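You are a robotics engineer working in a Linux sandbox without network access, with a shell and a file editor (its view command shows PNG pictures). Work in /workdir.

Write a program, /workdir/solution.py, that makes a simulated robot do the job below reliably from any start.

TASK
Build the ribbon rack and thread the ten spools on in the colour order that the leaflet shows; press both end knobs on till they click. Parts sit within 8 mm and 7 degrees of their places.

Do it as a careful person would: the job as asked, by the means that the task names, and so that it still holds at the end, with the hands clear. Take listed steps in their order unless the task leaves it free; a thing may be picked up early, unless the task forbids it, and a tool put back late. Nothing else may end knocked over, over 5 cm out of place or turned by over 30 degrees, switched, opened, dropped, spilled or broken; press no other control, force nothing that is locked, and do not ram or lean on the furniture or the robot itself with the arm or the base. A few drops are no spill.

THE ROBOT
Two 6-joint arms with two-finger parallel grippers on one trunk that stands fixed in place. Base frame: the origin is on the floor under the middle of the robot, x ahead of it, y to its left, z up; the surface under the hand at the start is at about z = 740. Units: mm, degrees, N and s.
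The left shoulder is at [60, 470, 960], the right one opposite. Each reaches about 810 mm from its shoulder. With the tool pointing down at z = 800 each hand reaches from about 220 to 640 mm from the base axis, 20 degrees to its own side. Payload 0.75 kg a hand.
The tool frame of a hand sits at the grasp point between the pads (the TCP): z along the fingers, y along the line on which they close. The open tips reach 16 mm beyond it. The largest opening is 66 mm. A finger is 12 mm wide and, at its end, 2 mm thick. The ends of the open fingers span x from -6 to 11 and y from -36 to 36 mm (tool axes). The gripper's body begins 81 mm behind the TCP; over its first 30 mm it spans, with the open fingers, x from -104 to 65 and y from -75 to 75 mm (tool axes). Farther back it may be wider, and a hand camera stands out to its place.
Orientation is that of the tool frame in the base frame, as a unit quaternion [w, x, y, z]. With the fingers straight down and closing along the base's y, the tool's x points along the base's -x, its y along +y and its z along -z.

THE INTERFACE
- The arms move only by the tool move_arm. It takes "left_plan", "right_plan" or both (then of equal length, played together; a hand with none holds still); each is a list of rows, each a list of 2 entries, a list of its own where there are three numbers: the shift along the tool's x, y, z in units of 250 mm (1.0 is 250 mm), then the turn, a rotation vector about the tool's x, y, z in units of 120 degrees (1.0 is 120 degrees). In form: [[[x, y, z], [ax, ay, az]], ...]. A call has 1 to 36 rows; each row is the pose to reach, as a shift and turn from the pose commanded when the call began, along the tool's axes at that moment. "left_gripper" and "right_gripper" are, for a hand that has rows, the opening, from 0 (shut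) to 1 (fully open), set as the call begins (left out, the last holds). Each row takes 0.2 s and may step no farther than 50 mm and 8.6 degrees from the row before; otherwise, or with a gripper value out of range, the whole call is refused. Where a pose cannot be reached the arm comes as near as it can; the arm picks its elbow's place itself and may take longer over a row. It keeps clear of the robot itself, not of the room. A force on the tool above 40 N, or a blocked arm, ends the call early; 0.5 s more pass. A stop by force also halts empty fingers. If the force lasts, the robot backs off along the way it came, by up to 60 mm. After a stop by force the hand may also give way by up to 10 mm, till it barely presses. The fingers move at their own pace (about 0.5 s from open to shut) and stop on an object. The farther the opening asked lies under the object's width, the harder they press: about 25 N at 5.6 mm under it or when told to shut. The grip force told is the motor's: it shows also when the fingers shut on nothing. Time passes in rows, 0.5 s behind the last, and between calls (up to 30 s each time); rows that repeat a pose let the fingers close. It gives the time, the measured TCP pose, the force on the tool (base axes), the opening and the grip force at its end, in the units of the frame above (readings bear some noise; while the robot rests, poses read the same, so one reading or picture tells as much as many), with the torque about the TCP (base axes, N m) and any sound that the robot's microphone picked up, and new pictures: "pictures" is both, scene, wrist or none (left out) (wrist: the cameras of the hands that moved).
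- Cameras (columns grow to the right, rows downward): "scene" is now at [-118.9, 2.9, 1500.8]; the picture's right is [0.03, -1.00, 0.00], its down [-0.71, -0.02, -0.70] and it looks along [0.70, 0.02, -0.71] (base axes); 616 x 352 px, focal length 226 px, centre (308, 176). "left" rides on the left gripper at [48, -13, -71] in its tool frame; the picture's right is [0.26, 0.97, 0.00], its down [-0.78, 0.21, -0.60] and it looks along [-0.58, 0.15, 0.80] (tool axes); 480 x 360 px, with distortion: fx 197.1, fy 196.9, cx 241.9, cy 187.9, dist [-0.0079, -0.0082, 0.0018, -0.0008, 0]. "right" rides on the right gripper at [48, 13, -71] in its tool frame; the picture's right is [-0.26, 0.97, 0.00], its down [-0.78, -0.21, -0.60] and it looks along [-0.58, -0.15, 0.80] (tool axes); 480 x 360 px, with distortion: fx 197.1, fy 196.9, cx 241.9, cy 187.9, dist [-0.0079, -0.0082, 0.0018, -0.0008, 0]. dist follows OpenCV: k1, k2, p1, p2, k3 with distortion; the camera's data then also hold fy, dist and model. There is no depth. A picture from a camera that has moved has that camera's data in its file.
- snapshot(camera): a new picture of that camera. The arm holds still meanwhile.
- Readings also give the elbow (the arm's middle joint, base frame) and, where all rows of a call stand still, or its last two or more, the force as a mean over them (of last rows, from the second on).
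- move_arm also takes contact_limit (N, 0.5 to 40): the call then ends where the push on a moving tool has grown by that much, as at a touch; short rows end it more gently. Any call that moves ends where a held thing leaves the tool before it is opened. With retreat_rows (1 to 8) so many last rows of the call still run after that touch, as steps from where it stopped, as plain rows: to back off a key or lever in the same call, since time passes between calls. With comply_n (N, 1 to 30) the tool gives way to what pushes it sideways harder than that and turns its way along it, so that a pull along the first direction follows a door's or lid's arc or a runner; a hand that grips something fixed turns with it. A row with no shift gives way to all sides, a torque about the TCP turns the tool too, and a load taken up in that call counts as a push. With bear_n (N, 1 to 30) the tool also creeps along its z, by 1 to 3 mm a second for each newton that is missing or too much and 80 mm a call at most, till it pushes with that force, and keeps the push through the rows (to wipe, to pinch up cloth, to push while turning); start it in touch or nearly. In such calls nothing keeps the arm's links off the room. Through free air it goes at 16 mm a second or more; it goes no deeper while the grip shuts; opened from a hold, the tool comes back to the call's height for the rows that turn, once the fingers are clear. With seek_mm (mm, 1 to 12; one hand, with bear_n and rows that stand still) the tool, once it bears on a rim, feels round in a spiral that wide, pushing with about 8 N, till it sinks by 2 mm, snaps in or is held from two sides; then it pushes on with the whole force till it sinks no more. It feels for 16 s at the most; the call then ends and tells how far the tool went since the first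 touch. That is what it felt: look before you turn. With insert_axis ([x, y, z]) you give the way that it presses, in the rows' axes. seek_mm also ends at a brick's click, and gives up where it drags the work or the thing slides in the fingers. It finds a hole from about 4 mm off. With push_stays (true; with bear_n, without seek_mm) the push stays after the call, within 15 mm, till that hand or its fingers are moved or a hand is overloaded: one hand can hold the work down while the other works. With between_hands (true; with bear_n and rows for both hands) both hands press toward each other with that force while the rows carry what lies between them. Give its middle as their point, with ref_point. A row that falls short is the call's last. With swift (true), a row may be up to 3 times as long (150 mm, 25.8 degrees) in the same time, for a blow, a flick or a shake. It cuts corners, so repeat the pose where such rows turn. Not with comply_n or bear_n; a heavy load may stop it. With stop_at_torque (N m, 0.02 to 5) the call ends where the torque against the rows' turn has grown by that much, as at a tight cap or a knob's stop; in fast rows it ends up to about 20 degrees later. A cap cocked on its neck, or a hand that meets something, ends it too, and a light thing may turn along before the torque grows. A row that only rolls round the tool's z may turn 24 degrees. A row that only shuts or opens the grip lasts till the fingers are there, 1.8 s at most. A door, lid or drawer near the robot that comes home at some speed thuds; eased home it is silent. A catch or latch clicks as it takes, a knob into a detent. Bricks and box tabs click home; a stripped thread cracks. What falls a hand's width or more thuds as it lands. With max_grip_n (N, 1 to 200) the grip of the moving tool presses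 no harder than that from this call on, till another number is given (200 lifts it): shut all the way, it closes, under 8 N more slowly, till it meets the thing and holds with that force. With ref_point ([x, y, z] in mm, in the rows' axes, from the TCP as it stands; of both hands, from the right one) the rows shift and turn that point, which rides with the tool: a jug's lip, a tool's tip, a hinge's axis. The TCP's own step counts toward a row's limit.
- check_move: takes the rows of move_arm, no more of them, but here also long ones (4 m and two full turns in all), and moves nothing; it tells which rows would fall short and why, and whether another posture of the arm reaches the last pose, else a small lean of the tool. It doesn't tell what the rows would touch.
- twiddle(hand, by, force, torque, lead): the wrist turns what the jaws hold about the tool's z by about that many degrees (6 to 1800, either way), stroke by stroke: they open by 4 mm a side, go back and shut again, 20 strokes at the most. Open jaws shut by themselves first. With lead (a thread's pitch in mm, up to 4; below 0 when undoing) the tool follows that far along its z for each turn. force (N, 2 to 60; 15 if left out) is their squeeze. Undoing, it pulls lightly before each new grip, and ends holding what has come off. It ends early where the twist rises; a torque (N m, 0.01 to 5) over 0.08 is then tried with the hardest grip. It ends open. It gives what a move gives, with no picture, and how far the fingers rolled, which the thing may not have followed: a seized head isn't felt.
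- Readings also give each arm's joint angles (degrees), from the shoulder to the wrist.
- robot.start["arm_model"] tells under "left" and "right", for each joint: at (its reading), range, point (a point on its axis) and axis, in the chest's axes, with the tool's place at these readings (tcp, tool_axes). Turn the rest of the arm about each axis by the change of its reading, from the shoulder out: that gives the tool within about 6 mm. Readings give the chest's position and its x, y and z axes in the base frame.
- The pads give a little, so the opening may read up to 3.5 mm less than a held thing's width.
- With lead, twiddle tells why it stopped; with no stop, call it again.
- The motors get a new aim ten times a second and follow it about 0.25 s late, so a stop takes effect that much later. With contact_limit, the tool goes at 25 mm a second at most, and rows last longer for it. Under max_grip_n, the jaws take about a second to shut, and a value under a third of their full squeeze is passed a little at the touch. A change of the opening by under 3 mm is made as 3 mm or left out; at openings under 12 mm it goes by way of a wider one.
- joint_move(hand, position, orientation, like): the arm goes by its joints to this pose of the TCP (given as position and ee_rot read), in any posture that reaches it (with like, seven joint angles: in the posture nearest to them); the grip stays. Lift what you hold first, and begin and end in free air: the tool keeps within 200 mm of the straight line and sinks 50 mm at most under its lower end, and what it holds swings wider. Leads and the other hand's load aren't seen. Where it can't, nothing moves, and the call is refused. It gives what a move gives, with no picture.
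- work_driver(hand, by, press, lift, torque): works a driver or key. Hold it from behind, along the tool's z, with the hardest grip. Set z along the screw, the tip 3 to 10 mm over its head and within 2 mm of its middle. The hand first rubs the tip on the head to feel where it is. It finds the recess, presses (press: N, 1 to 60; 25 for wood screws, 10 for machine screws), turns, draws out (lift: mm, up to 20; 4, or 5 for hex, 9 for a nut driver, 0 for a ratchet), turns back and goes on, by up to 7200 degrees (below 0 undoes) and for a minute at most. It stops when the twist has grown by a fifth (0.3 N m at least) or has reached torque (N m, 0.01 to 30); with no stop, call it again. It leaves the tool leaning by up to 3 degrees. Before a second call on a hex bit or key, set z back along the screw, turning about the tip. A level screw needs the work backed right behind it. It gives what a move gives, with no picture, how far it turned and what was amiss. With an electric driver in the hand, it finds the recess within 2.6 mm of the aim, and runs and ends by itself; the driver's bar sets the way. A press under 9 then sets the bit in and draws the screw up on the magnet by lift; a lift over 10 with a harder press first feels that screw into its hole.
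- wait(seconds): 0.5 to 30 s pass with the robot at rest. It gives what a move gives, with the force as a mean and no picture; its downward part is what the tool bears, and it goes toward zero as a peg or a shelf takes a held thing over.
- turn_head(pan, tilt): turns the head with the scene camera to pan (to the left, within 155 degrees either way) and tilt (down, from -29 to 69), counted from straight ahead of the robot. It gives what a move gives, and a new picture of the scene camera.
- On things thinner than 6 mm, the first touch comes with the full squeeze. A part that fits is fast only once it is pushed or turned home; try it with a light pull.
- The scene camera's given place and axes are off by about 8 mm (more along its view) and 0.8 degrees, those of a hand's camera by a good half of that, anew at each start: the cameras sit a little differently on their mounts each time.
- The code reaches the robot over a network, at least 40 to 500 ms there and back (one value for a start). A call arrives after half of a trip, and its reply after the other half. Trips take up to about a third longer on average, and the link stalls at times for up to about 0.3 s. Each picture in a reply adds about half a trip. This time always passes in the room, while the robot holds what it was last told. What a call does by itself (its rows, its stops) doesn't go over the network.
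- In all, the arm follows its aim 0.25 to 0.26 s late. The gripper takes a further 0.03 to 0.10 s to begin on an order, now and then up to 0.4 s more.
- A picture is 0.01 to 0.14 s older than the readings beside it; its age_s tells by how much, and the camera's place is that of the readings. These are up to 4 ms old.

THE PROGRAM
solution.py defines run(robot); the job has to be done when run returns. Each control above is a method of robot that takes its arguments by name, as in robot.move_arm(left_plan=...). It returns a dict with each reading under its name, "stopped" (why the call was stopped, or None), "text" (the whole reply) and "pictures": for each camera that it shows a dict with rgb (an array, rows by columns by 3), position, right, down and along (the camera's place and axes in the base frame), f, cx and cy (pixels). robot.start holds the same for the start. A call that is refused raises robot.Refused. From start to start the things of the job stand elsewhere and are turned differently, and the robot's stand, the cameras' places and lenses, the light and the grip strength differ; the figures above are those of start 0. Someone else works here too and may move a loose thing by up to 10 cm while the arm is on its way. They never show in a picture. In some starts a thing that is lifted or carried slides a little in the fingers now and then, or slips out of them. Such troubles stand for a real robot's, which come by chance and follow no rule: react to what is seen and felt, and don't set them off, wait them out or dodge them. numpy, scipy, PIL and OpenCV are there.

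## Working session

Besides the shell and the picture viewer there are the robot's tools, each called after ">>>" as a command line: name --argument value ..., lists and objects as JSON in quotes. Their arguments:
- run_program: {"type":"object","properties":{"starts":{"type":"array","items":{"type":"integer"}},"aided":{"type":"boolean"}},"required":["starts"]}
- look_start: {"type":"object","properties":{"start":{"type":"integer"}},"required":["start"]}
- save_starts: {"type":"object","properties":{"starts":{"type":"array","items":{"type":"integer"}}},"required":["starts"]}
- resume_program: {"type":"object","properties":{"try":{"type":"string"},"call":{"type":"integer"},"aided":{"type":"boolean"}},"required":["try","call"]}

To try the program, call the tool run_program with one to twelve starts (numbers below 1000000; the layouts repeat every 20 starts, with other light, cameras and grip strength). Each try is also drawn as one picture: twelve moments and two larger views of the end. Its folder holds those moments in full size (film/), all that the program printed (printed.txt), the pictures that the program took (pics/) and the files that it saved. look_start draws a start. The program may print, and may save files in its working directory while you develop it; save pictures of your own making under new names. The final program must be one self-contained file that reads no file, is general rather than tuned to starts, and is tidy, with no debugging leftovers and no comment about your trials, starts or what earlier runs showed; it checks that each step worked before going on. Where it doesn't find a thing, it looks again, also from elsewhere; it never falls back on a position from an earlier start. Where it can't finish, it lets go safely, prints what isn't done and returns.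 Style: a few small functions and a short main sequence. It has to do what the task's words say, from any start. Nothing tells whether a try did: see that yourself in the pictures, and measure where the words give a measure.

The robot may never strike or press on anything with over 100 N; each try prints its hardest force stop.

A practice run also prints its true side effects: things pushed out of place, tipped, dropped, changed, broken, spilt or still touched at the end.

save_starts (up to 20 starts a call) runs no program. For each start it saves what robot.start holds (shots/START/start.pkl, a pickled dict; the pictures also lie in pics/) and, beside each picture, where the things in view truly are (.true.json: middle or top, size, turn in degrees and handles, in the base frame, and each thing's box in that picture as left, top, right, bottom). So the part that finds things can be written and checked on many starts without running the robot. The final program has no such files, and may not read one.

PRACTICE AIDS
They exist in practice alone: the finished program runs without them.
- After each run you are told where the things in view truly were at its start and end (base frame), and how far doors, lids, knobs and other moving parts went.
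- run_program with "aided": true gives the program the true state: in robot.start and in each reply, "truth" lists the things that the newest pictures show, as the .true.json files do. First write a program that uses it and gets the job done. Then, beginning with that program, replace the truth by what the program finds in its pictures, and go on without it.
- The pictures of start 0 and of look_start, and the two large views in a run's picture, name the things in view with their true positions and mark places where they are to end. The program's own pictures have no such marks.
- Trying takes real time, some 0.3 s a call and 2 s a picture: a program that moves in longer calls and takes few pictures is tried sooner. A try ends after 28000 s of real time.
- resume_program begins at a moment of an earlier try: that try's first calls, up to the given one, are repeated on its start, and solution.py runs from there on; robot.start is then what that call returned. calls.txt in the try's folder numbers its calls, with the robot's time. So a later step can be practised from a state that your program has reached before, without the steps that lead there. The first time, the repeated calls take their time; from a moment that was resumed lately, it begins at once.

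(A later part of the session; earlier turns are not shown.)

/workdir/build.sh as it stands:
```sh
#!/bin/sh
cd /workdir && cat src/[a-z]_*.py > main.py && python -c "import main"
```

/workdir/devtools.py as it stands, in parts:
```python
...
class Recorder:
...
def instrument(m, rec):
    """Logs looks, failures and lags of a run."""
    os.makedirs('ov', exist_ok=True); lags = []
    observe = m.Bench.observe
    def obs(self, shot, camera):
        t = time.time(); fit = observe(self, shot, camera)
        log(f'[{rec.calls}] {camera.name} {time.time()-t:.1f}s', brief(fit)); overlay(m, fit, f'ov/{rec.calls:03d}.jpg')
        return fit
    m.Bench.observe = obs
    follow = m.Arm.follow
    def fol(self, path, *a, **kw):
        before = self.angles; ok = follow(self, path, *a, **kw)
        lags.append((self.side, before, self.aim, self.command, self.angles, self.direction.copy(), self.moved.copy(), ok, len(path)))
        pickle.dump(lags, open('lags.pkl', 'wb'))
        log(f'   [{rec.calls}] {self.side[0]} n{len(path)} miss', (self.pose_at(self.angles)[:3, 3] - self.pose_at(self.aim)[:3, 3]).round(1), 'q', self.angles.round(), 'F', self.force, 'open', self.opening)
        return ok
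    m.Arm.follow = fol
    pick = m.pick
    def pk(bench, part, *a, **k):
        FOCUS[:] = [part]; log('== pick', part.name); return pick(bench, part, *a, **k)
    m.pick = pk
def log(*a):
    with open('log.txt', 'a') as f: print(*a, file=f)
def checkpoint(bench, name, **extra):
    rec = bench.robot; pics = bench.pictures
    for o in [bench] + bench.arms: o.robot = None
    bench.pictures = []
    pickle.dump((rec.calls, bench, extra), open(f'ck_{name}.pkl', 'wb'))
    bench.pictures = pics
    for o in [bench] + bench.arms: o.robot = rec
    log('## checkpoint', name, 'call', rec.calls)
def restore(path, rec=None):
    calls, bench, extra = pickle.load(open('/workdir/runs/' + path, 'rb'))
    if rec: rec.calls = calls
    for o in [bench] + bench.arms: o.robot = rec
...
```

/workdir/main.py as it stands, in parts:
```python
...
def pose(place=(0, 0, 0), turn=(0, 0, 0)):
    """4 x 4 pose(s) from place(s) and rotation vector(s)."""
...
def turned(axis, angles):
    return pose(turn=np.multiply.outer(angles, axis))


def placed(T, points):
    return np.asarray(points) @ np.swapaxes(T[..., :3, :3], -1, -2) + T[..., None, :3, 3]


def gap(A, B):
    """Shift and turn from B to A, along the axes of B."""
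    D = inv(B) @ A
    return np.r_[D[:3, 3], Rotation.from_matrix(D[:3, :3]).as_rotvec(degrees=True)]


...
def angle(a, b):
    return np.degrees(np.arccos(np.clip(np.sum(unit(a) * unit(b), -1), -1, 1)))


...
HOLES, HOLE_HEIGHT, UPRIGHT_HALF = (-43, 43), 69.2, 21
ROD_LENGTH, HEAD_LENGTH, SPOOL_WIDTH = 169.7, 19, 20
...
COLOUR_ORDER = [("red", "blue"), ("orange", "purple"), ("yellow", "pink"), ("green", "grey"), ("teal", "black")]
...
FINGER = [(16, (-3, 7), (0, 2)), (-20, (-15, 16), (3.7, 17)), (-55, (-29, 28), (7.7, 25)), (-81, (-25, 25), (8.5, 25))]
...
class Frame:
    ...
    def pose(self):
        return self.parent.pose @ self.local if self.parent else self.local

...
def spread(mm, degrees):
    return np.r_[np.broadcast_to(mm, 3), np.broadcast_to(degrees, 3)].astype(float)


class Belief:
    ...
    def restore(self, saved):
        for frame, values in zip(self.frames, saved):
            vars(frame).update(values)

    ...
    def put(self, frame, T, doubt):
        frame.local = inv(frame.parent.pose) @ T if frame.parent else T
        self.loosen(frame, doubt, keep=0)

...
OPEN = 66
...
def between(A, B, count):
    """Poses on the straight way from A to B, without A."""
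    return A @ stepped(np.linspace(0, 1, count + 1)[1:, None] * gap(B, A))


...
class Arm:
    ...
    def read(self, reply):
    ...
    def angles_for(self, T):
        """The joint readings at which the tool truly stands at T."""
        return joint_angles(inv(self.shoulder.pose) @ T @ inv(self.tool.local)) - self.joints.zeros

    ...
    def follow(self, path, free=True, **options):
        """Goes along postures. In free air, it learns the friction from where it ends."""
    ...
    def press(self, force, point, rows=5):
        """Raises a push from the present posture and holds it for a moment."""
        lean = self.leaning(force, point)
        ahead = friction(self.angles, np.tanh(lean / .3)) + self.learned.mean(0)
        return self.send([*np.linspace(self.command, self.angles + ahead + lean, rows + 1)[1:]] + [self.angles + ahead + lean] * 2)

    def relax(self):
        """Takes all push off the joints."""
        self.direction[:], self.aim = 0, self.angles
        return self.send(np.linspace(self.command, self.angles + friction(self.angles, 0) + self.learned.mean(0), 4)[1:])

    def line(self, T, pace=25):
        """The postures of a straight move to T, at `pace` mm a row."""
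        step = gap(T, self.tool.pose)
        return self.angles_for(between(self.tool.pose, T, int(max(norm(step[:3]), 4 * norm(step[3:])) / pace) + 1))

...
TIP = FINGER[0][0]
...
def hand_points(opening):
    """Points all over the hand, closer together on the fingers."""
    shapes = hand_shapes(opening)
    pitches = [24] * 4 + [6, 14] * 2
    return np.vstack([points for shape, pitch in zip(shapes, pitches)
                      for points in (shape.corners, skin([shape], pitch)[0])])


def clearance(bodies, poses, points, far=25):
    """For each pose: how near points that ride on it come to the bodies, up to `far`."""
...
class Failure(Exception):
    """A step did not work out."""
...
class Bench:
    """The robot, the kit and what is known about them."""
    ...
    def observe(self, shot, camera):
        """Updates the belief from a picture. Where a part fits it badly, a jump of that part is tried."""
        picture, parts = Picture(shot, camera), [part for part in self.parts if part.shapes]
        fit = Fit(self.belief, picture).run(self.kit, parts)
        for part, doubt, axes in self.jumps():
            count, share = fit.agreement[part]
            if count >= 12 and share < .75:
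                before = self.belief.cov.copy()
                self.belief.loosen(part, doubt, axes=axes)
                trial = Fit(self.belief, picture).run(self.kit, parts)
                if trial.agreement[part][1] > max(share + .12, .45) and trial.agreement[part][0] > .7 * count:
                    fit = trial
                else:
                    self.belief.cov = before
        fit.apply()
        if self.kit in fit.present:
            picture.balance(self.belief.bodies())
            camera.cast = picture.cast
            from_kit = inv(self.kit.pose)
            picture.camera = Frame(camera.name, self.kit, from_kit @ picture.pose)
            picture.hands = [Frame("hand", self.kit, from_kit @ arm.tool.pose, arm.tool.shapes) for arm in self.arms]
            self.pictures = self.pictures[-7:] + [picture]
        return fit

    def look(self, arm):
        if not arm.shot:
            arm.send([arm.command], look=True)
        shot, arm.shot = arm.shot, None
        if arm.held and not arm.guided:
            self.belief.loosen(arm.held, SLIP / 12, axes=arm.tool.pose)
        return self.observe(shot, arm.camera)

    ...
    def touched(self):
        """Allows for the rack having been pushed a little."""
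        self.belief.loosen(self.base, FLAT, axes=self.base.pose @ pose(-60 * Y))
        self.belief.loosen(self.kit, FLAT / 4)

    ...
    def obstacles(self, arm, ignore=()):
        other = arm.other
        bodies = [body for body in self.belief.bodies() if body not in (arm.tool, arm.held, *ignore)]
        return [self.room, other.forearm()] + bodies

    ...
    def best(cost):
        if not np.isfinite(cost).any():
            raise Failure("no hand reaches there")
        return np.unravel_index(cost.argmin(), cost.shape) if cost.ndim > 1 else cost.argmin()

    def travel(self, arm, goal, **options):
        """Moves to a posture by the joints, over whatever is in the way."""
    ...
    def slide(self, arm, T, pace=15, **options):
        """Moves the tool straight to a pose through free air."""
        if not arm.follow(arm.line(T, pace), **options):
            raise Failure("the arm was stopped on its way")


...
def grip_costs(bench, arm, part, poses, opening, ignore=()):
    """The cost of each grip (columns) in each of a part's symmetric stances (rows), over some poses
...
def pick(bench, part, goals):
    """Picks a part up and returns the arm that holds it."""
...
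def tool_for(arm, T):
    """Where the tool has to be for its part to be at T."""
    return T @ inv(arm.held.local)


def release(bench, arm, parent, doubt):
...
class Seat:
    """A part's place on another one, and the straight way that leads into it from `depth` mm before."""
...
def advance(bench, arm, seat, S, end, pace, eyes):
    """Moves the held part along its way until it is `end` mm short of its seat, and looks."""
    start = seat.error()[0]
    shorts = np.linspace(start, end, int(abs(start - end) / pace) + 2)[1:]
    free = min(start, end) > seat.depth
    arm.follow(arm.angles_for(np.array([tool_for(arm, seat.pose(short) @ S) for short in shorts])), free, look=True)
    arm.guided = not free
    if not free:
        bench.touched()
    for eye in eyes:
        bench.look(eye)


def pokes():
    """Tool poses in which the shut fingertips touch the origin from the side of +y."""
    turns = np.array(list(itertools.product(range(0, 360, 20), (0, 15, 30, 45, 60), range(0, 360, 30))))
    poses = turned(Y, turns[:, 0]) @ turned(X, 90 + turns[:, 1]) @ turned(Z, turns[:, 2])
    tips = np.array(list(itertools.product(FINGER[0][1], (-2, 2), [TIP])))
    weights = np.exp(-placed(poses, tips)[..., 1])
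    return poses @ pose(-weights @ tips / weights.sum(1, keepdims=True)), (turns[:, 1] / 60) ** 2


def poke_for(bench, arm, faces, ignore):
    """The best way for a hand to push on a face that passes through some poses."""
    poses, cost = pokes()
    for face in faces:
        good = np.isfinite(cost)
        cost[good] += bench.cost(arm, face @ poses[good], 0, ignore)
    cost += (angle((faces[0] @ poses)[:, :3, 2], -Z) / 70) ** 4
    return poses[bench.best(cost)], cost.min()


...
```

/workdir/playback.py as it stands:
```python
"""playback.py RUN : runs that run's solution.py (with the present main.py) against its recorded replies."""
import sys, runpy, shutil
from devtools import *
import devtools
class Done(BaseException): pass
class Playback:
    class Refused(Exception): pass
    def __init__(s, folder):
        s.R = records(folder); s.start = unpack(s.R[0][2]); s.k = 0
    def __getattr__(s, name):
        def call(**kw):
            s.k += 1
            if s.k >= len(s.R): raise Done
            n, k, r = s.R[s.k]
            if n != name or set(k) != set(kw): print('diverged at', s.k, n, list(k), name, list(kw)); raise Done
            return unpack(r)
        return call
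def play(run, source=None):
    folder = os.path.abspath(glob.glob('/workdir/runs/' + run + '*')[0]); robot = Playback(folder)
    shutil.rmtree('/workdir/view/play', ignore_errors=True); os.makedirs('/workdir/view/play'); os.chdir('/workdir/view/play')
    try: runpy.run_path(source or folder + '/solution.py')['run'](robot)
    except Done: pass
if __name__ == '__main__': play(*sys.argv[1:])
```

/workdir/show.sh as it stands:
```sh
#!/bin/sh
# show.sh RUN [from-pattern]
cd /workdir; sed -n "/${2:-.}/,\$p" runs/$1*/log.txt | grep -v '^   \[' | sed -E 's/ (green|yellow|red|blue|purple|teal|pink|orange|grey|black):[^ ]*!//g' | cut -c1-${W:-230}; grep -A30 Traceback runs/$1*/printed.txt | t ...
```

View /workdir/view/a.jpg

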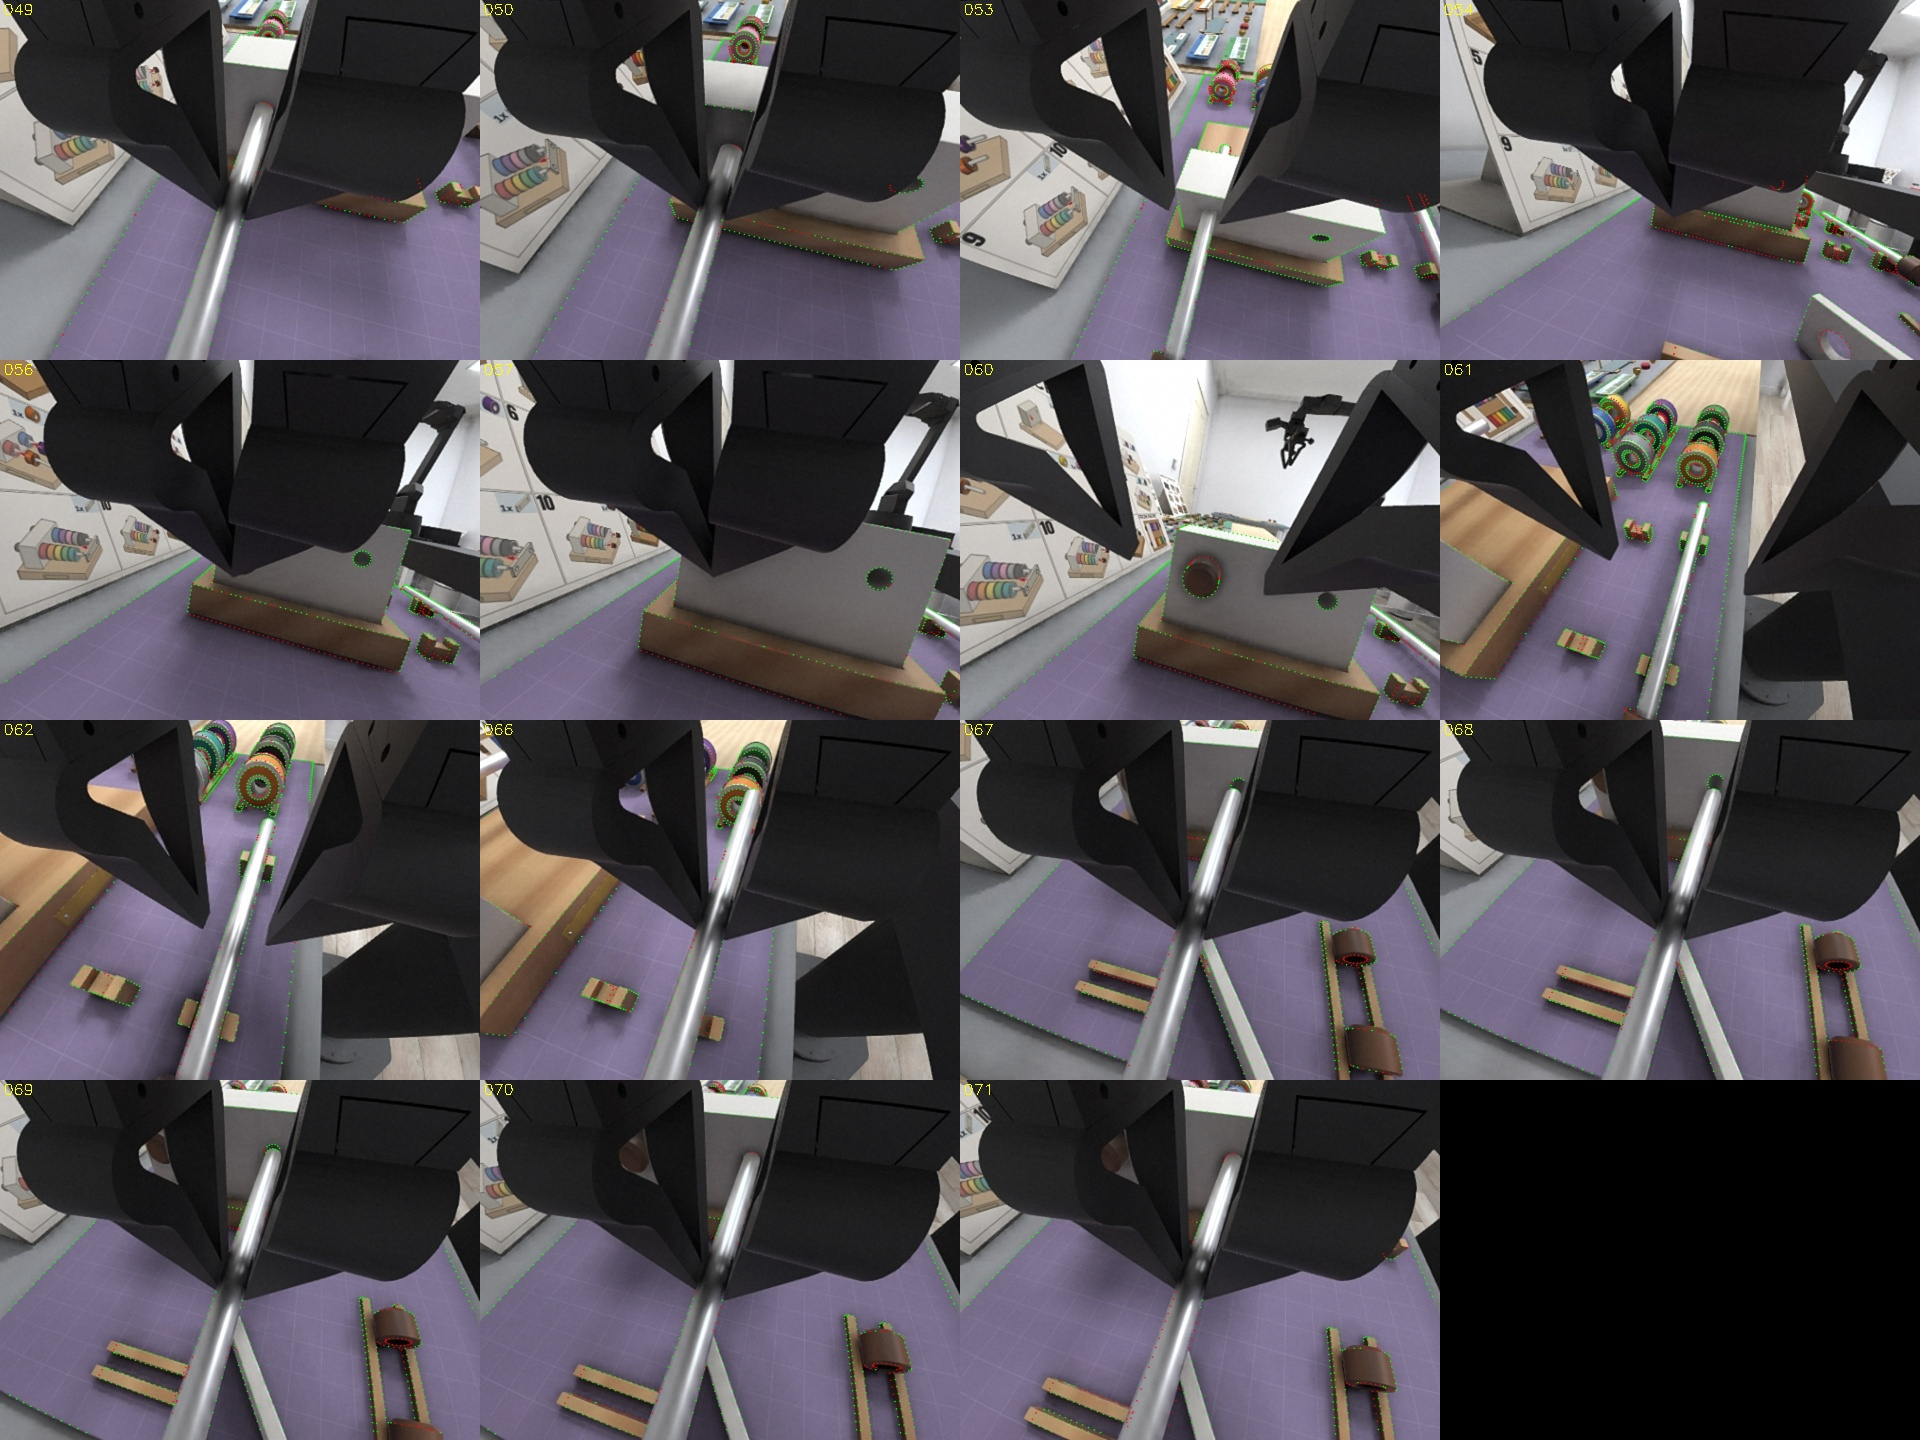

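```bash
cd /workdir && python - <<'EOF'
def sub(f,a,b):
    s=open(f).read(); assert a in s,(f,a); open(f,'w').write(s.replace(a,b))
sub('devtools.py',"""        return fit
    m.Bench.observe = obs""","""        checkpoint(self, 'ck/%03d' % rec.calls)
        return fit
    m.Bench.observe = obs""")
sub('devtools.py',"os.makedirs('ov', exist_ok=True); lags","os.makedirs('ov', exist_ok=True); os.makedirs('ck', exist_ok=True); lags")
sub('devtools.py',"open(f'ck_{name}.pkl', 'wb')","open(f'{name}.pkl' if '/' in name else f'ck_{name}.pkl', 'wb')")
sub('devtools.py',"    log('## checkpoint'","    if '/' not in name: log('## checkpoint'")
EOF
python playback.py 022; cp -r view/play/ck runs/022_start0/; du -sh runs/022_start0/ck; cp solution.py dev_rods.py
cat > solution.py <<'EOF'
import sys; sys.path.insert(0, '/workdir')
from devtools import *
import main as m
from main import *
def run(robot):
    rec = Recorder(robot); instrument(m, rec)
    bench = restore('022_start0/ck/070.pkl', rec)
    arm = bench.arms[0]; part = arm.held
    seat = Seat(part, bench.upright, (-43, UPRIGHT_HALF, HOLE_HEIGHT), -Y, ROD_LENGTH, -ROD_LENGTH * Y)
    S = part.symmetries[np.trace(inv(seat.pose() @ part.symmetries) @ part.pose, axis1=1, axis2=2).argmax()]
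    def state(tag):
        T = inv(seat.pose()) @ part.pose @ inv(S)
        log(tag, 'tip', placed(T, [-ROD_LENGTH * Y])[0], 'turn', gap(T, np.eye(4))[3:], 'lag', arm.command - arm.angles, 'F', arm.force)
    def go(short, dx=0, dz=0):
        arm.follow(arm.angles_for(np.array([tool_for(arm, seat.pose(short) @ pose((dx, 0, dz)) @ S)] * 2)), False); state(f'go {ROD_LENGTH - short:.0f} {dx} {dz}')
    for dx, dz in ((0, 0), (1.5, 0), (-1.5, 0), (0, 1.5), (0, -1.5)):
        for depth in (12, 16, 20, 24, 28, 32):
            go(ROD_LENGTH - depth, dx, dz)
        arm.follow(arm.line(tool_for(arm, seat.pose(ROD_LENGTH - 8) @ S), 4), False); state('back')
    bench.look(arm); state('seen')
EOF
```

```text
36M	runs/022_start0/ck
```

>>> resume_program --try "022_start0" --call 70

```text
start 0: the program ran to its end; ended at 253 s after 36 calls; force stops 0; side effects: ribbon rod1 is still touched; picture: runs/023_start0/film.png
truly, at the start (base frame, mm): white upright middle [480.0, 251.0, 797.0], turned -90.0 degrees; headed rod middle [342.0, 104.0, 767.0], turned 0.0 degrees; blue ribbon spool middle [471.0, -105.0, 772.0], turned 0.0 degrees; purple ribbon spool middle [388.0, -161.0, 772.0], turned 0.0 degrees; pink ribbon spool middle [554.0, -105.0, 772.0], turned 0.0 degrees; grey ribbon spool middle [388.0, -49.0, 772.0], turned 0.0 degrees; black ribbon spool middle [305.0, -105.0, 772.0], turned 0.0 degrees; headed rod middle [286.0, 104.0, 767.0], turned 0.0 degrees; red ribbon spool middle [554.0, -161.0, 772.0], turned 0.0 degrees; orange ribbon spool middle [305.0, -49.0, 772.0], turned 0.0 degrees; yellow ribbon spool middle [471.0, -161.0, 772.0], turned 0.0 degrees; green ribbon spool middle [305.0, -161.0, 772.0], turned 0.0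 degrees; teal ribbon spool middle [388.0, -105.0, 772.0], turned 0.0 degrees; white tie bar middle [400.0, 340.0, 765.0], turned 35.0 degrees; brown end knob middle [325.0, 330.0, 761.0], turned 0.0 degrees; brown end knob middle [325.0, 267.0, 761.0], turned 0.0 degrees
truly, at the end (base frame, mm): white upright middle [475.0, 157.0, 804.0], turned 90.0 degrees; headed rod middle [518.0, 104.0, 824.0], turned 175.0 degrees; blue ribbon spool middle [471.0, -106.0, 773.0], turned 0.0 degrees; purple ribbon spool middle [388.0, -162.0, 773.0], turned 0.0 degrees; pink ribbon spool middle [554.0, -106.0, 773.0], turned 0.0 degrees; grey ribbon spool middle [388.0, -50.0, 773.0], turned 0.0 degrees; black ribbon spool middle [305.0, -106.0, 773.0], turned 0.0 degrees; headed rod middle [432.0, 263.0, 826.0], turned 2.0 degrees; red ribbon spool middle [554.0, -162.0, 773.0], turned 0.0 degrees; orange ribbon spool middle [305.0, -50.0, 773.0], turned 0.0 degrees; yellow ribbon spool middle [471.0, -162.0, 773.0], turned 0.0 degrees; green ribbon spool middle [305.0, -162.0, 773.0], turned 0.0 degrees; teal ribbon spool middle [388.0, -106.0, 773.0], turned 0.0 degrees; white tie bar middle [400.0, 340.0, 765.0], turned 35.0 degrees; brown end knob middle [325.0, 330.0, 761.0], turned 0.0 degrees; brown end knob middle [325.0, 267.0, 761.0], turned 0.0 degrees
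```

```bash
cd /workdir && W=170 ./show.sh 023
```

```text
go 12 0 0 tip [  1.63 -12.42   0.05] turn [-0.09 -0.25  0.21] lag [-0.35 -0.48 -0.81 -0.08  0.03 -0.27] F [-5.6  4.2 -0.4]
go 16 0 0 tip [  1.12 -15.52  -0.53] turn [ 0.18  0.3  -0.02] lag [-0.46 -0.69 -0.36 -0.07 -0.42 -0.13] F [-7.6  4.9  2.2]
go 20 0 0 tip [  1.05 -17.25  -0.91] turn [0.16 0.3  0.22] lag [-0.7  -0.79 -0.28 -0.06 -0.5  -0.49] F [-6.3  3.9  1.9]
go 24 0 0 tip [  1.89 -19.99  -1.44] turn [0.07 0.22 0.31] lag [-0.91 -0.52 -0.94 -0.   -0.46 -0.66] F [-9.9  8.3  2.8]
go 28 0 0 tip [  1.04 -26.99  -0.15] turn [-0.04  0.13  0.24] lag [-0.54 -0.45 -0.81  0.06  0.03 -0.4 ] F [-7.4  4.9  0.6]
go 32 0 0 tip [  1.13 -30.64  -0.13] turn [-0.06  0.13  0.41] lag [-0.57 -0.38 -0.93  0.07  0.1  -0.27] F [-6.9  5.4 -0.1]
back tip [  1.12 -10.53   1.71] turn [-0.06 -0.12  0.07] lag [ 0.48 -1.93  0.22 -0.02 -0.51  0.37] F [ 8.8 -5.  -4.8]
go 12 1.5 0 tip [  1.67 -12.27   0.35] turn [-0.23 -0.44 -0.5 ] lag [-0.38 -0.28 -1.07  0.   -0.01 -0.11] F [-7.2  4.5  1.5]
go 16 1.5 0 tip [  1.7  -15.47   0.27] turn [-0.23  0.04  0.08] lag [-0.51 -0.32 -1.02  0.25  0.28 -0.61] F [-6.7  5.   0.6]
go 20 1.5 0 tip [  1.7  -19.83   0.02] turn [-0.16  0.11  0.09] lag [-0.45 -0.4  -0.9   0.41  0.15 -0.53] F [-7.2  5.1  0.5]
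go 24 1.5 0 tip [  1.7  -23.78   0.04] turn [-0.18  0.11  0.1 ] lag [-0.46 -0.39 -0.92  0.42  0.17 -0.54] F [-7.2  4.5  0.4]
go 28 1.5 0 tip [  1.4  -27.64  -0.55] turn [-0.19  0.1  -0.06] lag [-0.48 -0.44 -0.98  0.44  0.29 -0.72] F [-7.9  5.6  0.5]
go 32 1.5 0 tip [  1.51 -29.36  -1.04] turn [ 0.06  0.33 -0.05] lag [-0.7  -0.46 -0.97  0.31 -0.03 -0.86] F [-8.6  5.6  2.9]
back tip [ 1.14 -9.24  0.99] turn [-0.04  0.01 -0.15] lag [ 0.29 -2.04  0.26  0.27 -0.56 -0.07] F [ 8.7 -5.6 -4.2]
go 12 -1.5 0 tip [ 1.34 -9.93  1.18] turn [-0.1  -0.63  0.24] lag [-0.64 -1.62 -0.48 -0.03  0.36 -0.27] F [ 8.7 -2.7 -5.6]
go 16 -1.5 0 tip [  0.9  -14.35   1.04] turn [ 0.15 -0.08  0.5 ] lag [-0.54 -0.3  -0.69 -0.26 -0.12  0.07] F [-5.6  5.4  1.8]
go 20 -1.5 0 tip [  0.8  -18.68   0.61] turn [-0.17 -0.08  0.35] lag [-0.65 -0.38 -0.8   0.1  -0.02  0.06] F [-5.9  4.3  1.7]
go 24 -1.5 0 tip [  0.63 -22.86   0.62] turn [-0.12 -0.16  0.43] lag [-0.57 -0.31 -0.9  -0.01  0.29 -0.18] F [-6.5  5.2  1.4]
go 28 -1.5 0 tip [  0.59 -25.59   0.07] turn [-0.05 -0.09  0.35] lag [-0.71 -0.33 -0.97 -0.06  0.27  0.09] F [-5.1  5.3  2.5]
go 32 -1.5 0 tip [  0.79 -30.76   0.05] turn [-0.15 -0.17  0.36] lag [-0.61 -0.39 -0.91 -0.    0.39 -0.3 ] F [-6.8  5.8  0.2]
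back tip [  1.49 -10.82   1.16] turn [-0.14 -0.25  0.02] lag [ 0.49 -2.01  0.19 -0.   -0.24  0.33] F [ 6.8 -4.8 -3.4]
go 12 0 1.5 tip [  0.47 -10.11   2.  ] turn [ 0.2   0.06 -0.05] lag [-0.53 -1.9  -0.81 -0.21 -0.16  0.42] F [ 1.3  0.6 -7.7]
go 16 0 1.5 tip [  1.17 -15.78   1.88] turn [ 0.09 -0.02 -0.05] lag [-0.4  -0.47 -0.58 -0.14 -0.31 -0.39] F [-8.1  4.8  1.5]
go 20 0 1.5 tip [  1.65 -20.85   1.43] turn [-0.09 -0.18 -0.04] lag [-0.35 -0.58 -0.58 -0.04 -0.19 -0.4 ] F [-1.3  0.8  1.9]
go 24 0 1.5 tip [  1.33 -22.38   1.46] turn [-0.11 -0.18  0.28] lag [-0.58 -0.27 -1.13 -0.02  0.48 -0.33] F [-7.1  4.8  0.2]
go 28 0 1.5 tip [  1.33 -25.92   1.57] turn [-0.12 -0.19  0.29] lag [-0.64 -0.22 -1.2  -0.02  0.51 -0.39] F [-6.6  4.8  0.1]
go 32 0 1.5 tip [  0.86 -31.68   0.96] turn [0.12 0.2  0.14] lag [-0.41 -0.58 -0.59 -0.06 -0.19 -0.28] F [-7.5  5.4  1.2]
back tip [  1.01 -10.13   0.98] turn [-0.13 -0.1   0.12] lag [ 0.42 -1.96  0.07  0.08 -0.3   0.31] F [ 8.4 -4.9 -3.6]
go 12 0 -1.5 tip [  0.99 -12.08  -1.53] turn [-0.06 -0.19 -0.21] lag [-0.4  -0.47 -0.74 -0.04 -0.04  0.29] F [-6.2  4.5  2.2]
go 16 0 -1.5 tip [  0.71 -15.21  -1.96] turn [-0.16 -0.11  0.36] lag [-0.48 -0.31 -1.17  0.11  0.53 -0.21] F [-6.5  4.3  0. ]
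go 20 0 -1.5 tip [  1.02 -19.38  -2.03] turn [-0.02 -0.12  0.36] lag [-0.42 -0.37 -1.02 -0.06  0.38 -0.05] F [-7.   5.6  0.8]
go 24 0 -1.5 tip [  0.97 -22.62  -2.08] turn [ 0.05 -0.04  0.28] lag [-0.5  -0.37 -1.   -0.1   0.26  0.29] F [-6.6  4.5  0. ]
go 28 0 -1.5 tip [  0.6  -26.16  -1.69] turn [ 0.05 -0.05 -0.19] lag [-0.58 -0.36 -0.94 -0.11  0.18  0.19] F [-6.   5.6  0.9]
go 32 0 -1.5 tip [  1.2 -27.1  -2.4] turn [0.44 0.02 0.13] lag [-0.79 -0.26 -1.12 -0.49  0.01 -0.41] F [-6.6  7.6  2.7]
back tip [  0.69 -10.08   0.6 ] turn [ 0.19 -0.13  0.12] lag [ 0.58 -1.95  0.1  -0.23 -0.46  0.69] F [ 8.1 -5.3 -4.7]
[106] left camera 0.4s kit:207/0.89/0.77 rod:33/0.36/0.81?
seen tip [  0.61 -10.09   0.85] turn [ 0.12 -0.14  0.06] lag [ 0.53 -1.88 -0.02 -0.18 -0.3   0.61] F [ 9.4 -6.1 -4.5]
```

```bash
cd /workdir && cat > src/h_fitting.py <<'EOF'


# ---------------------------------------------------------------- fitting parts

SIDEWAYS = [(0, 0), (0, 1), (0, -1), (1, 0), (-1, 0)]


class Seat:
    """A part's place on another one and the straight way into it. `lead` is the part's leading point,
    which meets the way's mouth `depth` mm before the place and may be `play` mm off to go in."""

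    def __init__(self, part, parent, place, way, lead, depth, play):
        self.part, self.parent, self.local = part, parent, pose(place)
        self.way, self.lead, self.depth, self.play = way, lead * way, depth, play

    def pose(self, short=0.):
        return self.parent.pose @ self.local @ pose(-short * self.way)

    def stance(self):
        """The symmetric stance that the part is nearest to."""
        turns = inv(self.pose() @ self.part.symmetries) @ self.part.pose
        return self.part.symmetries[np.trace(turns, axis1=1, axis2=2).argmax()]

    def error(self):
        """How far the part's leading point is short of its place and to the side of its way, and the part's tilt."""
        T = inv(self.pose()) @ self.part.pose @ inv(self.stance())
        shift = (T @ (*self.lead, 1))[:3] - self.lead
        return -shift @ self.way, norm(np.cross(shift, self.way)), angle(T[:3, :3] @ self.way, self.way)

    def direction(self):
        return self.pose()[:3, :3] @ self.way

    def shifts(self, mm):
        """World shifts across the way: none at first, then to each side."""
        return [pose(mm * (a * self.pose()[:3, 0] + b * np.cross(self.direction(), self.pose()[:3, 0]))) for a, b in SIDEWAYS]


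def advance(bench, arm, seat, end, pace, shift=np.eye(4)):
    """Moves the held part along its way until it is `end` mm short of its seat, and looks."""
    start, S = seat.error()[0], seat.stance()
    shorts = np.linspace(start, end, int(abs(start - end) / pace) + 2)[1:]
    touching = min(start, end) < seat.depth + 2
    path = arm.angles_for(np.array([tool_for(arm, shift @ seat.pose(short) @ S) for short in shorts]))
    arm.follow(path, not touching, look=True)
    arm.guided = end < seat.depth
    if touching:
        bench.touched()
    bench.look(arm)


def enter(bench, arm, seat):
    """Aims the held part at the mouth of its way and leads it in. After a miss it backs off and aims anew."""
    lead_in = min(10, seat.depth / 2)
    for shift in seat.shifts(.8 * seat.play):
        for clear in (13, 7, 4):
            if clear > 4 or seat.error()[1] > seat.play / 2:
                advance(bench, arm, seat, seat.depth + clear, 3, shift)
        advance(bench, arm, seat, seat.depth - lead_in, 2, shift)
        if seat.error()[0] < seat.depth - .6 * lead_in:
            return
        advance(bench, arm, seat, seat.depth + 20, 4)
    raise Failure(f"the {seat.part.name} does not go in")


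def feed(arm, seat, start, distance, step=12):
    """Moves the tool from a pose along a seat's way in short steps. Where it catches, it backs off
    and tries again a little to the side. Returns how much of the distance is left."""
    way = seat.direction()
    done = (arm.tool.pose - start)[:3, 3] @ way
    for shift in seat.shifts(1.3):
        gain = stride = 0
        while done < distance - 2.5 and gain >= stride / 2:
            stride = min(step, distance - done)
            arm.follow(arm.line(shift @ pose((done + stride) * way) @ start, 4), free=False)
            gain = (arm.tool.pose - start)[:3, 3] @ way - done
            done += gain
        if done > distance - 4:
            break
        done -= 3
        arm.follow(arm.line(pose(done * way) @ start, 2), free=False)
    return distance - done


def insert(bench, seat, end, force=0):
    """Brings a part into its way, to `end` mm short of its seat, presses on it and lets go."""
    goals = [seat.pose(seat.depth + 20), seat.pose(end)]
    arm = pick(bench, seat.part, goals)
    bench.travel(arm, arm.angles_for(tool_for(arm, goals[0] @ stance(bench, arm, goals))), look=True)
    bench.look(arm)
    enter(bench, arm, seat)
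    short = seat.error()[0]
    start = between(arm.tool.pose, tool_for(arm, seat.pose(short) @ seat.stance()), 2)[0]
    feed(arm, seat, start, short - end)
    if force:
        arm.press(force * seat.direction(), seat.part.pose[:3, 3])
    arm.relax()
    bench.belief.put(seat.part, seat.pose(seat.error()[0]), spread(1, 1))
    bench.touched()
    return arm


def pokes():
    """Tool poses in which the shut fingertips touch the origin from the side of +y."""
    turns = np.array(list(itertools.product(range(0, 360, 20), (0, 15, 30, 45, 60), range(0, 360, 30))))
    poses = turned(Y, turns[:, 0]) @ turned(X, 90 + turns[:, 1]) @ turned(Z, turns[:, 2])
    tips = np.array(list(itertools.product(FINGER[0][1], (-2, 2), [TIP])))
    weights = np.exp(-placed(poses, tips)[..., 1])
    return poses @ pose(-weights @ tips / weights.sum(1, keepdims=True)), (turns[:, 1] / 60) ** 2


def poke_for(bench, arm, faces, ignore):
    """The best way for a hand to push on a face that passes through some poses."""
    poses, cost = pokes()
    for face in faces:
        good = np.isfinite(cost)
        cost[good] += bench.cost(arm, face @ poses[good], 0, ignore)
    cost += (angle((faces[0] @ poses)[:, :3, 2], -Z) / 70) ** 4
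    return poses[bench.best(cost)], cost.min()


def fit_rod(bench, rod, x):
    seat = Seat(rod, bench.upright, (x, UPRIGHT_HALF, HOLE_HEIGHT), -Y, ROD_LENGTH, ROD_LENGTH, 2.7)
    arm = insert(bench, seat, 92)
    release(bench, arm, seat.parent, spread(1, 1))
    short, head = seat.error()[0], pose(HEAD_LENGTH * Y)
    poke = head @ poke_for(bench, arm, [seat.pose(short + 15) @ head, seat.pose() @ head], [rod])[0]
    bench.travel(arm, arm.angles_for(seat.pose(short + 15) @ poke), opening=0, look=True)
    bench.look(arm)
    bench.slide(arm, seat.pose(short + 5) @ poke, 5)
    left = feed(arm, seat, seat.pose(short + 5) @ poke, short + 5)
    arm.press(4 * seat.direction(), (seat.pose() @ head)[:3, 3])
    arm.relax()
    bench.belief.put(rod, seat.pose(max(left - 1, 0)), spread((.3, 1.5, .3), .4))
    bench.touched()
    bench.slide(arm, pose(25 * Z) @ seat.pose(25) @ poke, 10, opening=OPEN, look=True)
    bench.look(arm)
    return seat


def fit_spool(bench, rod, spool, count):
    middle = 2 * UPRIGHT_HALF + (count + .5) * SPOOL_WIDTH
    seat = Seat(spool, rod, -middle * Y, Y, SPOOL_WIDTH / 2, ROD_LENGTH - middle + SPOOL_WIDTH / 2, 5)
    arm = insert(bench, seat, 12)
    bench.belief.put(spool, pose(-3.3 * Z) @ spool.pose, spread(.5, 1))
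    release(bench, arm, rod, spread((.5, 1, .5), 2))
    return seat
EOF
./build.sh; cat > solution.py <<'EOF'
import sys; sys.path.insert(0, '/workdir')
from devtools import *
import main as m
from main import *
def run(robot):
    rec = Recorder(robot); instrument(m, rec)
    bench = restore('022_start0/ck_done1.pkl', rec)
    seat = m.fit_rod(bench, bench.rods[1], -43); log('DONE', seat.error()); checkpoint(bench, 'rods')
    for k, pair in enumerate(COLOUR_ORDER[:2]):
        for rod, colour in zip(bench.rods, pair[::-1]):
            seat = m.fit_spool(bench, rod, bench.spools[colour], k); log('DONE', seat.error()); checkpoint(bench, colour)
EOF
python - <<'EOF'
def sub(f,a,b):
    s=open(f).read(); assert a in s,(f,a); open(f,'w').write(s.replace(a,b))
sub('devtools.py',"    m.pick = pk\n","""    m.pick = pk
    advance = m.advance
    def adv(bench, arm, seat, end, *a, **k):
        advance(bench, arm, seat, end, *a, **k); log(f'  advance to {end - seat.depth:.0f}: at', np.subtract(seat.error(), (seat.depth, 0, 0)), 'base', m.gap(bench.base.local, np.eye(4))[[0,1,5]], 'F', arm.force)
    m.advance = adv
    feed = m.feed
    def fd(arm, seat, start, distance, *a, **k):
        n = rec.calls; left = feed(arm, seat, start, distance, *a, **k); log(f'  feed {distance:.0f}: left {left:.1f} in {rec.calls - n} calls'); return left
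    m.feed = fd
    choose = m.choose
    def ch(bench, part, *a, **k):
        t = time.time(); r = choose(bench, part, *a, **k); log(f'  choose {time.time() - t:.1f}s', r[0].side, 'tool z', (part.pose @ r[1])[:3, 2], 'x', (part.pose @ r[1])[:3, 0], 'at', r[1][:3, 3]); return r
    m.choose = ch
""")
EOF
```

```text
(no output)
```

>>> resume_program --try "022_start0" --call 60

```text
start 0: the program crashed; ended at 266 s after 44 calls; force stops 0; side effects: none; picture: runs/024_start0/film.png
truly, at the start (base frame, mm): white upright middle [480.0, 251.0, 797.0], turned -90.0 degrees; headed rod middle [342.0, 104.0, 767.0], turned 0.0 degrees; blue ribbon spool middle [471.0, -105.0, 772.0], turned 0.0 degrees; purple ribbon spool middle [388.0, -161.0, 772.0], turned 0.0 degrees; pink ribbon spool middle [554.0, -105.0, 772.0], turned 0.0 degrees; grey ribbon spool middle [388.0, -49.0, 772.0], turned 0.0 degrees; black ribbon spool middle [305.0, -105.0, 772.0], turned 0.0 degrees; headed rod middle [286.0, 104.0, 767.0], turned 0.0 degrees; red ribbon spool middle [554.0, -161.0, 772.0], turned 0.0 degrees; orange ribbon spool middle [305.0, -49.0, 772.0], turned 0.0 degrees; yellow ribbon spool middle [471.0, -161.0, 772.0], turned 0.0 degrees; green ribbon spool middle [305.0, -161.0, 772.0], turned 0.0 degrees; teal ribbon spool middle [388.0, -105.0, 772.0], turned 0.0 degrees; white tie bar middle [400.0, 340.0, 765.0], turned 35.0 degrees; brown end knob middle [325.0, 330.0, 761.0], turned 0.0 degrees; brown end knob middle [325.0, 267.0, 761.0], turned 0.0 degrees
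truly, at the end (base frame, mm): white upright middle [475.0, 157.0, 804.0], turned 90.0 degrees; headed rod middle [518.0, 104.0, 824.0], turned 175.0 degrees; blue ribbon spool middle [471.0, -106.0, 773.0], turned 0.0 degrees; purple ribbon spool middle [388.0, -162.0, 773.0], turned 0.0 degrees; pink ribbon spool middle [554.0, -106.0, 773.0], turned 0.0 degrees; grey ribbon spool middle [388.0, -50.0, 773.0], turned 0.0 degrees; black ribbon spool middle [305.0, -106.0, 773.0], turned 0.0 degrees; headed rod middle [432.0, 104.0, 824.0], turned 2.0 degrees; red ribbon spool middle [554.0, -162.0, 773.0], turned 0.0 degrees; orange ribbon spool middle [305.0, -50.0, 773.0], turned 0.0 degrees; yellow ribbon spool middle [471.0, -162.0, 773.0], turned 0.0 degrees; green ribbon spool middle [305.0, -162.0, 773.0], turned 0.0 degrees; teal ribbon spool middle [388.0, -106.0, 773.0], turned 0.0 degrees; white tie bar middle [400.0, 340.0, 765.0], turned 35.0 degrees; brown end knob middle [325.0, 330.0, 761.0], turned 0.0 degrees; brown end knob middle [325.0, 267.0, 761.0], turned 0.0 degrees
Traceback (most recent call last):
  File "solution.py", line 11, in run
    seat = m.fit_spool(bench, rod, bench.spools[colour], k); log('DONE', seat.error()); checkpoint(bench, colour)
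  File "/workdir/main.py", line 1416, in fit_spool
    arm = insert(bench, seat, 12)
  File "/workdir/main.py", line 1360, in insert
    arm = pick(bench, seat.part, goals)
  File "/workdir/devtools.py", line 69, in pk
    FOCUS[:] = [part]; log('== pick', part.name); return pick(bench, part, *a, **k)
                                                         ~~~~^^^^^^^^^^^^^^^^^^^^^^
  File "/workdir/main.py", line 1230, in pick
    arm, hold, width = choose(bench, part, goals)
                       ~~~~~~^^^^^^^^^^^^^^^^^^^^
  File "/workdir/devtools.py", line 81, in ch
    t = time.time(); r = choose(bench, part, *a, **k); log(f'  choose {time.time() - t:.1f}s', r[0].side, 'tool z', (part.pose @ r[1])[:3, 2], 'x', (part.pose @ r[1])[:3, 0], 'at', r[1][:3, 3]); return r
                         ~~~~~~^^^^^^^^^^^^^^^^^^^^^^
  File "/workdir/main.py", line 1221, in choose
    return options[bench.best(np.array([option[0] for option in options]))][1:]
                   ~~~~~~~~~~^^^^^^^^^^^^^^^^^^^^^^^^^^^^^^^^^^^^^^^^^^^^^
  File "/workdir/main.py", line 1153, in best
    raise Failure("no hand reaches there")
main.Failure: no hand reaches there
```

```bash
cd /workdir && W=200 ./show.sh 024 | grep -v File; cat > t23.py <<'EOF'
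from devtools import *
from main import *
b=restore('024_start0/ck_rods.pkl')
sp=b.spools['blue']; rod=b.rods[0]
print(gap(rod.pose,b.kit.pose), gap(b.rods[1].pose,b.kit.pose), gap(sp.pose,b.kit.pose))
arm=b.arms[1]
take=grip_costs(b,arm,sp,[pose(40*Z)@sp.pose,sp.pose],66,[arm.other.tool]); print(take.min(0))
seat=Seat(sp,rod,-52*Y,Y,10,127.7,5)
give=grip_costs(b,arm,sp,[seat.pose(147),seat.pose(12)],57,[sp,arm.other.tool]); print(give.min(0))
T=sp.pose@sp.grips[10]
for body in b.obstacles(arm): print(body.name, clearance([body],T[None],hand_points(66)))
EOF
python t23.py
```

```text
== pick rod
  choose 0.8s left tool z [-0. -0. -1.] x [ 0.01  1.   -0.  ] at [ -0. -66.   5.]
[61] left camera 1.0s kit:482/0.85/0.83 rod:126/0.82/0.79
[62] left camera 1.0s kit:302/0.90/0.84 rod:117/0.74/0.84
[66] left camera 1.5s kit:128/0.77/0.85 rod:59/0.75/0.81
[67] left camera 0.8s kit:214/0.87/0.82 rod:40/0.93/0.81
[68] left camera 0.5s kit:210/0.89/0.83 rod:43/0.95/0.79 knob:37/0.24/0.42!
  advance to 13: at [13.17  3.47  0.11] base [-0.39  0.06 -0.01] F [-4.   3.9  1.7]
[69] left camera 0.5s kit:201/0.94/0.84 rod:43/0.88/0.78 knob:31/0.16/0.43!
  advance to 7: at [8.69 1.53 0.12] base [-0.39  0.06 -0.01] F [-5.   3.3  0.5]
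[70] left camera 0.5s kit:185/0.97/0.86 rod:42/0.90/0.79 knob:26/0.23/0.46!
  advance to 4: at [3.59 1.14 0.05] base [-0.4   0.05 -0.01] F [-6.2  4.3  1.7]
[71] left camera 0.5s kit:162/0.91/0.87 rod:33/0.85/0.79 knob:19/0.11/0.55!
  advance to -10: at [-8.71  0.47  0.39] base [-0.42 -0.24  0.01] F [-5.6  5.6  0.6]
  feed 69: left 43.2 in 13 calls
[87] left camera 0.3s kit:277/0.76/0.88 rod:72/0.72/0.87
[88] left camera 0.9s kit:581/0.80/0.79 base:68/0.66/0.20! rod:0/0.00/-1.00? knob:46/0.46/0.21!
  feed 138: left 1.4 in 12 calls
[104] left camera 1.0s kit:335/0.73/0.77 rod:34/0.68/0.43
DONE (np.float64(0.161564434551849), np.float64(0.04736883574613277), np.float64(0.07795309499239134))
## checkpoint rods call 104
== pick blue spool
    t = time.time(); r = choose(bench, part, *a, **k); log(f'  choose {time.time() - t:.1f}s', r[0].side, 'tool z', (part.pose @ r[1])[:3, 2], 'x', (part.pose @ r[1])[:3, 0], 'at', r[1][:3, 3]); return r
                         ~~~~~~^^^^^^^^^^^^^^^^^^^^^^
    return options[bench.best(np.array([option[0] for option in options]))][1:]
                   ~~~~~~~~~~^^^^^^^^^^^^^^^^^^^^^^^^^^^^^^^^^^^^^^^^^^^^^
    raise Failure("no hand reaches there")
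main.Failure: no hand reaches there
[43.6  21.71 76.09  0.77 -0.04 -0.01] [-42.84  20.95  76.11  -0.09  -0.03   0.09] [  -3.99 -263.57   23.18    0.34   -0.      0.13]
[ inf  inf 1.75 2.39 0.33 0.41 0.19 0.23 0.14 0.18 0.13 0.16 0.14 0.17 0.18 0.21  inf  inf  inf  inf  inf  inf]
[ inf  inf  inf  inf  inf  inf  inf  inf  inf  inf  inf  inf  inf  inf  inf  inf 2.65  inf  inf  inf  inf  inf]
room [25.]
forearm [25.]
left hand [25.]
kit [11.48]
base [25.]
upright [25.]
tie bar [25.]
rod [25.]
rod [25.]
knob [25.]
knob [25.]
green spool [25.]
black spool [25.]
orange spool [25.]
purple spool [25.]
teal spool [17.77]
grey spool [25.]
yellow spool [25.]
blue spool [9.55]
red spool [25.]
pink spool [17.1]
```

```bash
cd /workdir && grep -A16 "advance to -10" runs/024*/log.txt | cut -c1-140; python - <<'EOF'
def sub(f,a,b):
    s=open(f).read(); assert a in s,(f,a); open(f,'w').write(s.replace(a,b))
s=open('src/h_fitting.py').read()
s=s[:s.index('def fit_spool')]+'''def shove(bench, rod, end):
    """Allows for the spools on a rod having been pushed along by something that reaches `end` mm from its head."""
    spools = [spool for spool in bench.spools.values() if spool.parent is rod]
    for spool in sorted(spools, key=lambda spool: spool.local[1, 3]):
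        middle = min(-spool.local[1, 3], end - SPOOL_WIDTH / 2)
        bench.belief.put(spool, pose(-3.3 * Z) @ rod.pose @ pose(-middle * Y), spread((.3, 1.5, .3), (2, .1, 2)))
        end = middle - SPOOL_WIDTH / 2


def fit_spool(bench, rod, spool):
    seat = Seat(spool, rod, (18 - ROD_LENGTH) * Y, Y, SPOOL_WIDTH / 2, 28, 5)
    arm = insert(bench, seat, 0)
    shove(bench, rod, ROD_LENGTH - seat.depth + seat.error()[0])
    bench.belief.put(spool, pose(-3.3 * Z) @ spool.pose, spread(.5, 1))
    release(bench, arm, rod, spread((.5, 1, .5), 2))
    return seat
'''
open('src/h_fitting.py','w').write(s)
sub('src/h_fitting.py',"if clear > 4 or seat.error()[1]","if clear == 13 or seat.error()[1]")
EOF
./build.sh; cat > solution.py <<'EOF'
import sys; sys.path.insert(0, '/workdir')
from devtools import *
import main as m
from main import *
def run(robot):
    rec = Recorder(robot); instrument(m, rec)
    bench = restore('024_start0/ck_rods.pkl', rec)
    for k, pair in enumerate(COLOUR_ORDER[:2]):
        for rod, colour in zip(bench.rods, pair[::-1]):
            seat = m.fit_spool(bench, rod, bench.spools[colour]); log('DONE', seat.error()); checkpoint(bench, colour)
EOF
```

```text
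  advance to -10: at [-8.71  0.47  0.39] base [-0.42 -0.24  0.01] F [-5.6  5.6  0.6]
   [72] l n4 miss [ 1.8  8.2 -1.4] q [-30.  21. 112.  10.  36.  55.] F [-9.2  9.7  4.5] open 9.1
   [73] l n2 miss [ 0.5 -1.1 -0.1] q [-30.  20. 113.   9.  35.  56.] F [ 7.6 -5.9 -6.6] open 9.1
   [74] l n3 miss [-0.1  1.6 -1.1] q [-31.  21. 111.   9.  36.  54.] F [-6.4  5.6  0.2] open 9.1
   [75] l n4 miss [ 0.9 11.  -1.4] q [-32.  21. 110.  10.  38.  53.] F [-12.5  12.    6. ] open 9.1
   [76] l n3 miss [-0.1 -1.3 -0.2] q [-31.  21. 112.   9.  36.  54.] F [ 7.6 -5.4 -6. ] open 8.7
   [77] l n3 miss [ 1.4  8.2 -0.3] q [-32.  21. 111.  10.  37.  53.] F [-8.9 10.   7. ] open 8.7
   [78] l n3 miss [ 0.3 -2.2 -0.4] q [-31.  21. 111.   9.  36.  55.] F [ 6.9 -6.4 -5.3] open 8.7
   [79] l n3 miss [-0.3  3.6 -0.2] q [-32.  21. 110.  10.  37.  53.] F [-9.2  7.6  4.4] open 8.7
   [80] l n4 miss [ 0.5 11.5 -0.4] q [-32.  22. 109.  11.  38.  52.] F [-11.4  14.4   6.8] open 8.7
   [81] l n4 miss [ 0.1 -2.2 -0.2] q [-32.  21. 111.  10.  36.  53.] F [ 7.5 -6.  -5.6] open 8.4
   [82] l n3 miss [ 1.4  2.5 -0.1] q [-33.  22. 110.  10.  37.  52.] F [-6.2  5.2  2.7] open 8.4
   [83] l n4 miss [ 1.9  8.5 -0.1] q [-34.  22. 109.  11.  38.  51.] F [-10.5  13.3   6.1] open 8.4
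   [84] l n3 miss [ 0.1 -1.4  0.1] q [-33.  22. 110.  10.  37.  52.] F [ 7.3 -6.5 -5.7] open 8.4
  feed 69: left 43.2 in 13 calls
   [87] l n5 miss [1.  0.6 1. ] q [-34.  12. 110.   8.  47.  53.] F [ 1.6  1.1 -4.9] open 25.5
[87] left camera 0.3s kit:277/0.76/0.88 rod:72/0.72/0.87 yellow:50/0.46/0.22! blue:92/0.45/0.25! red:51/0.63/0.25!
```

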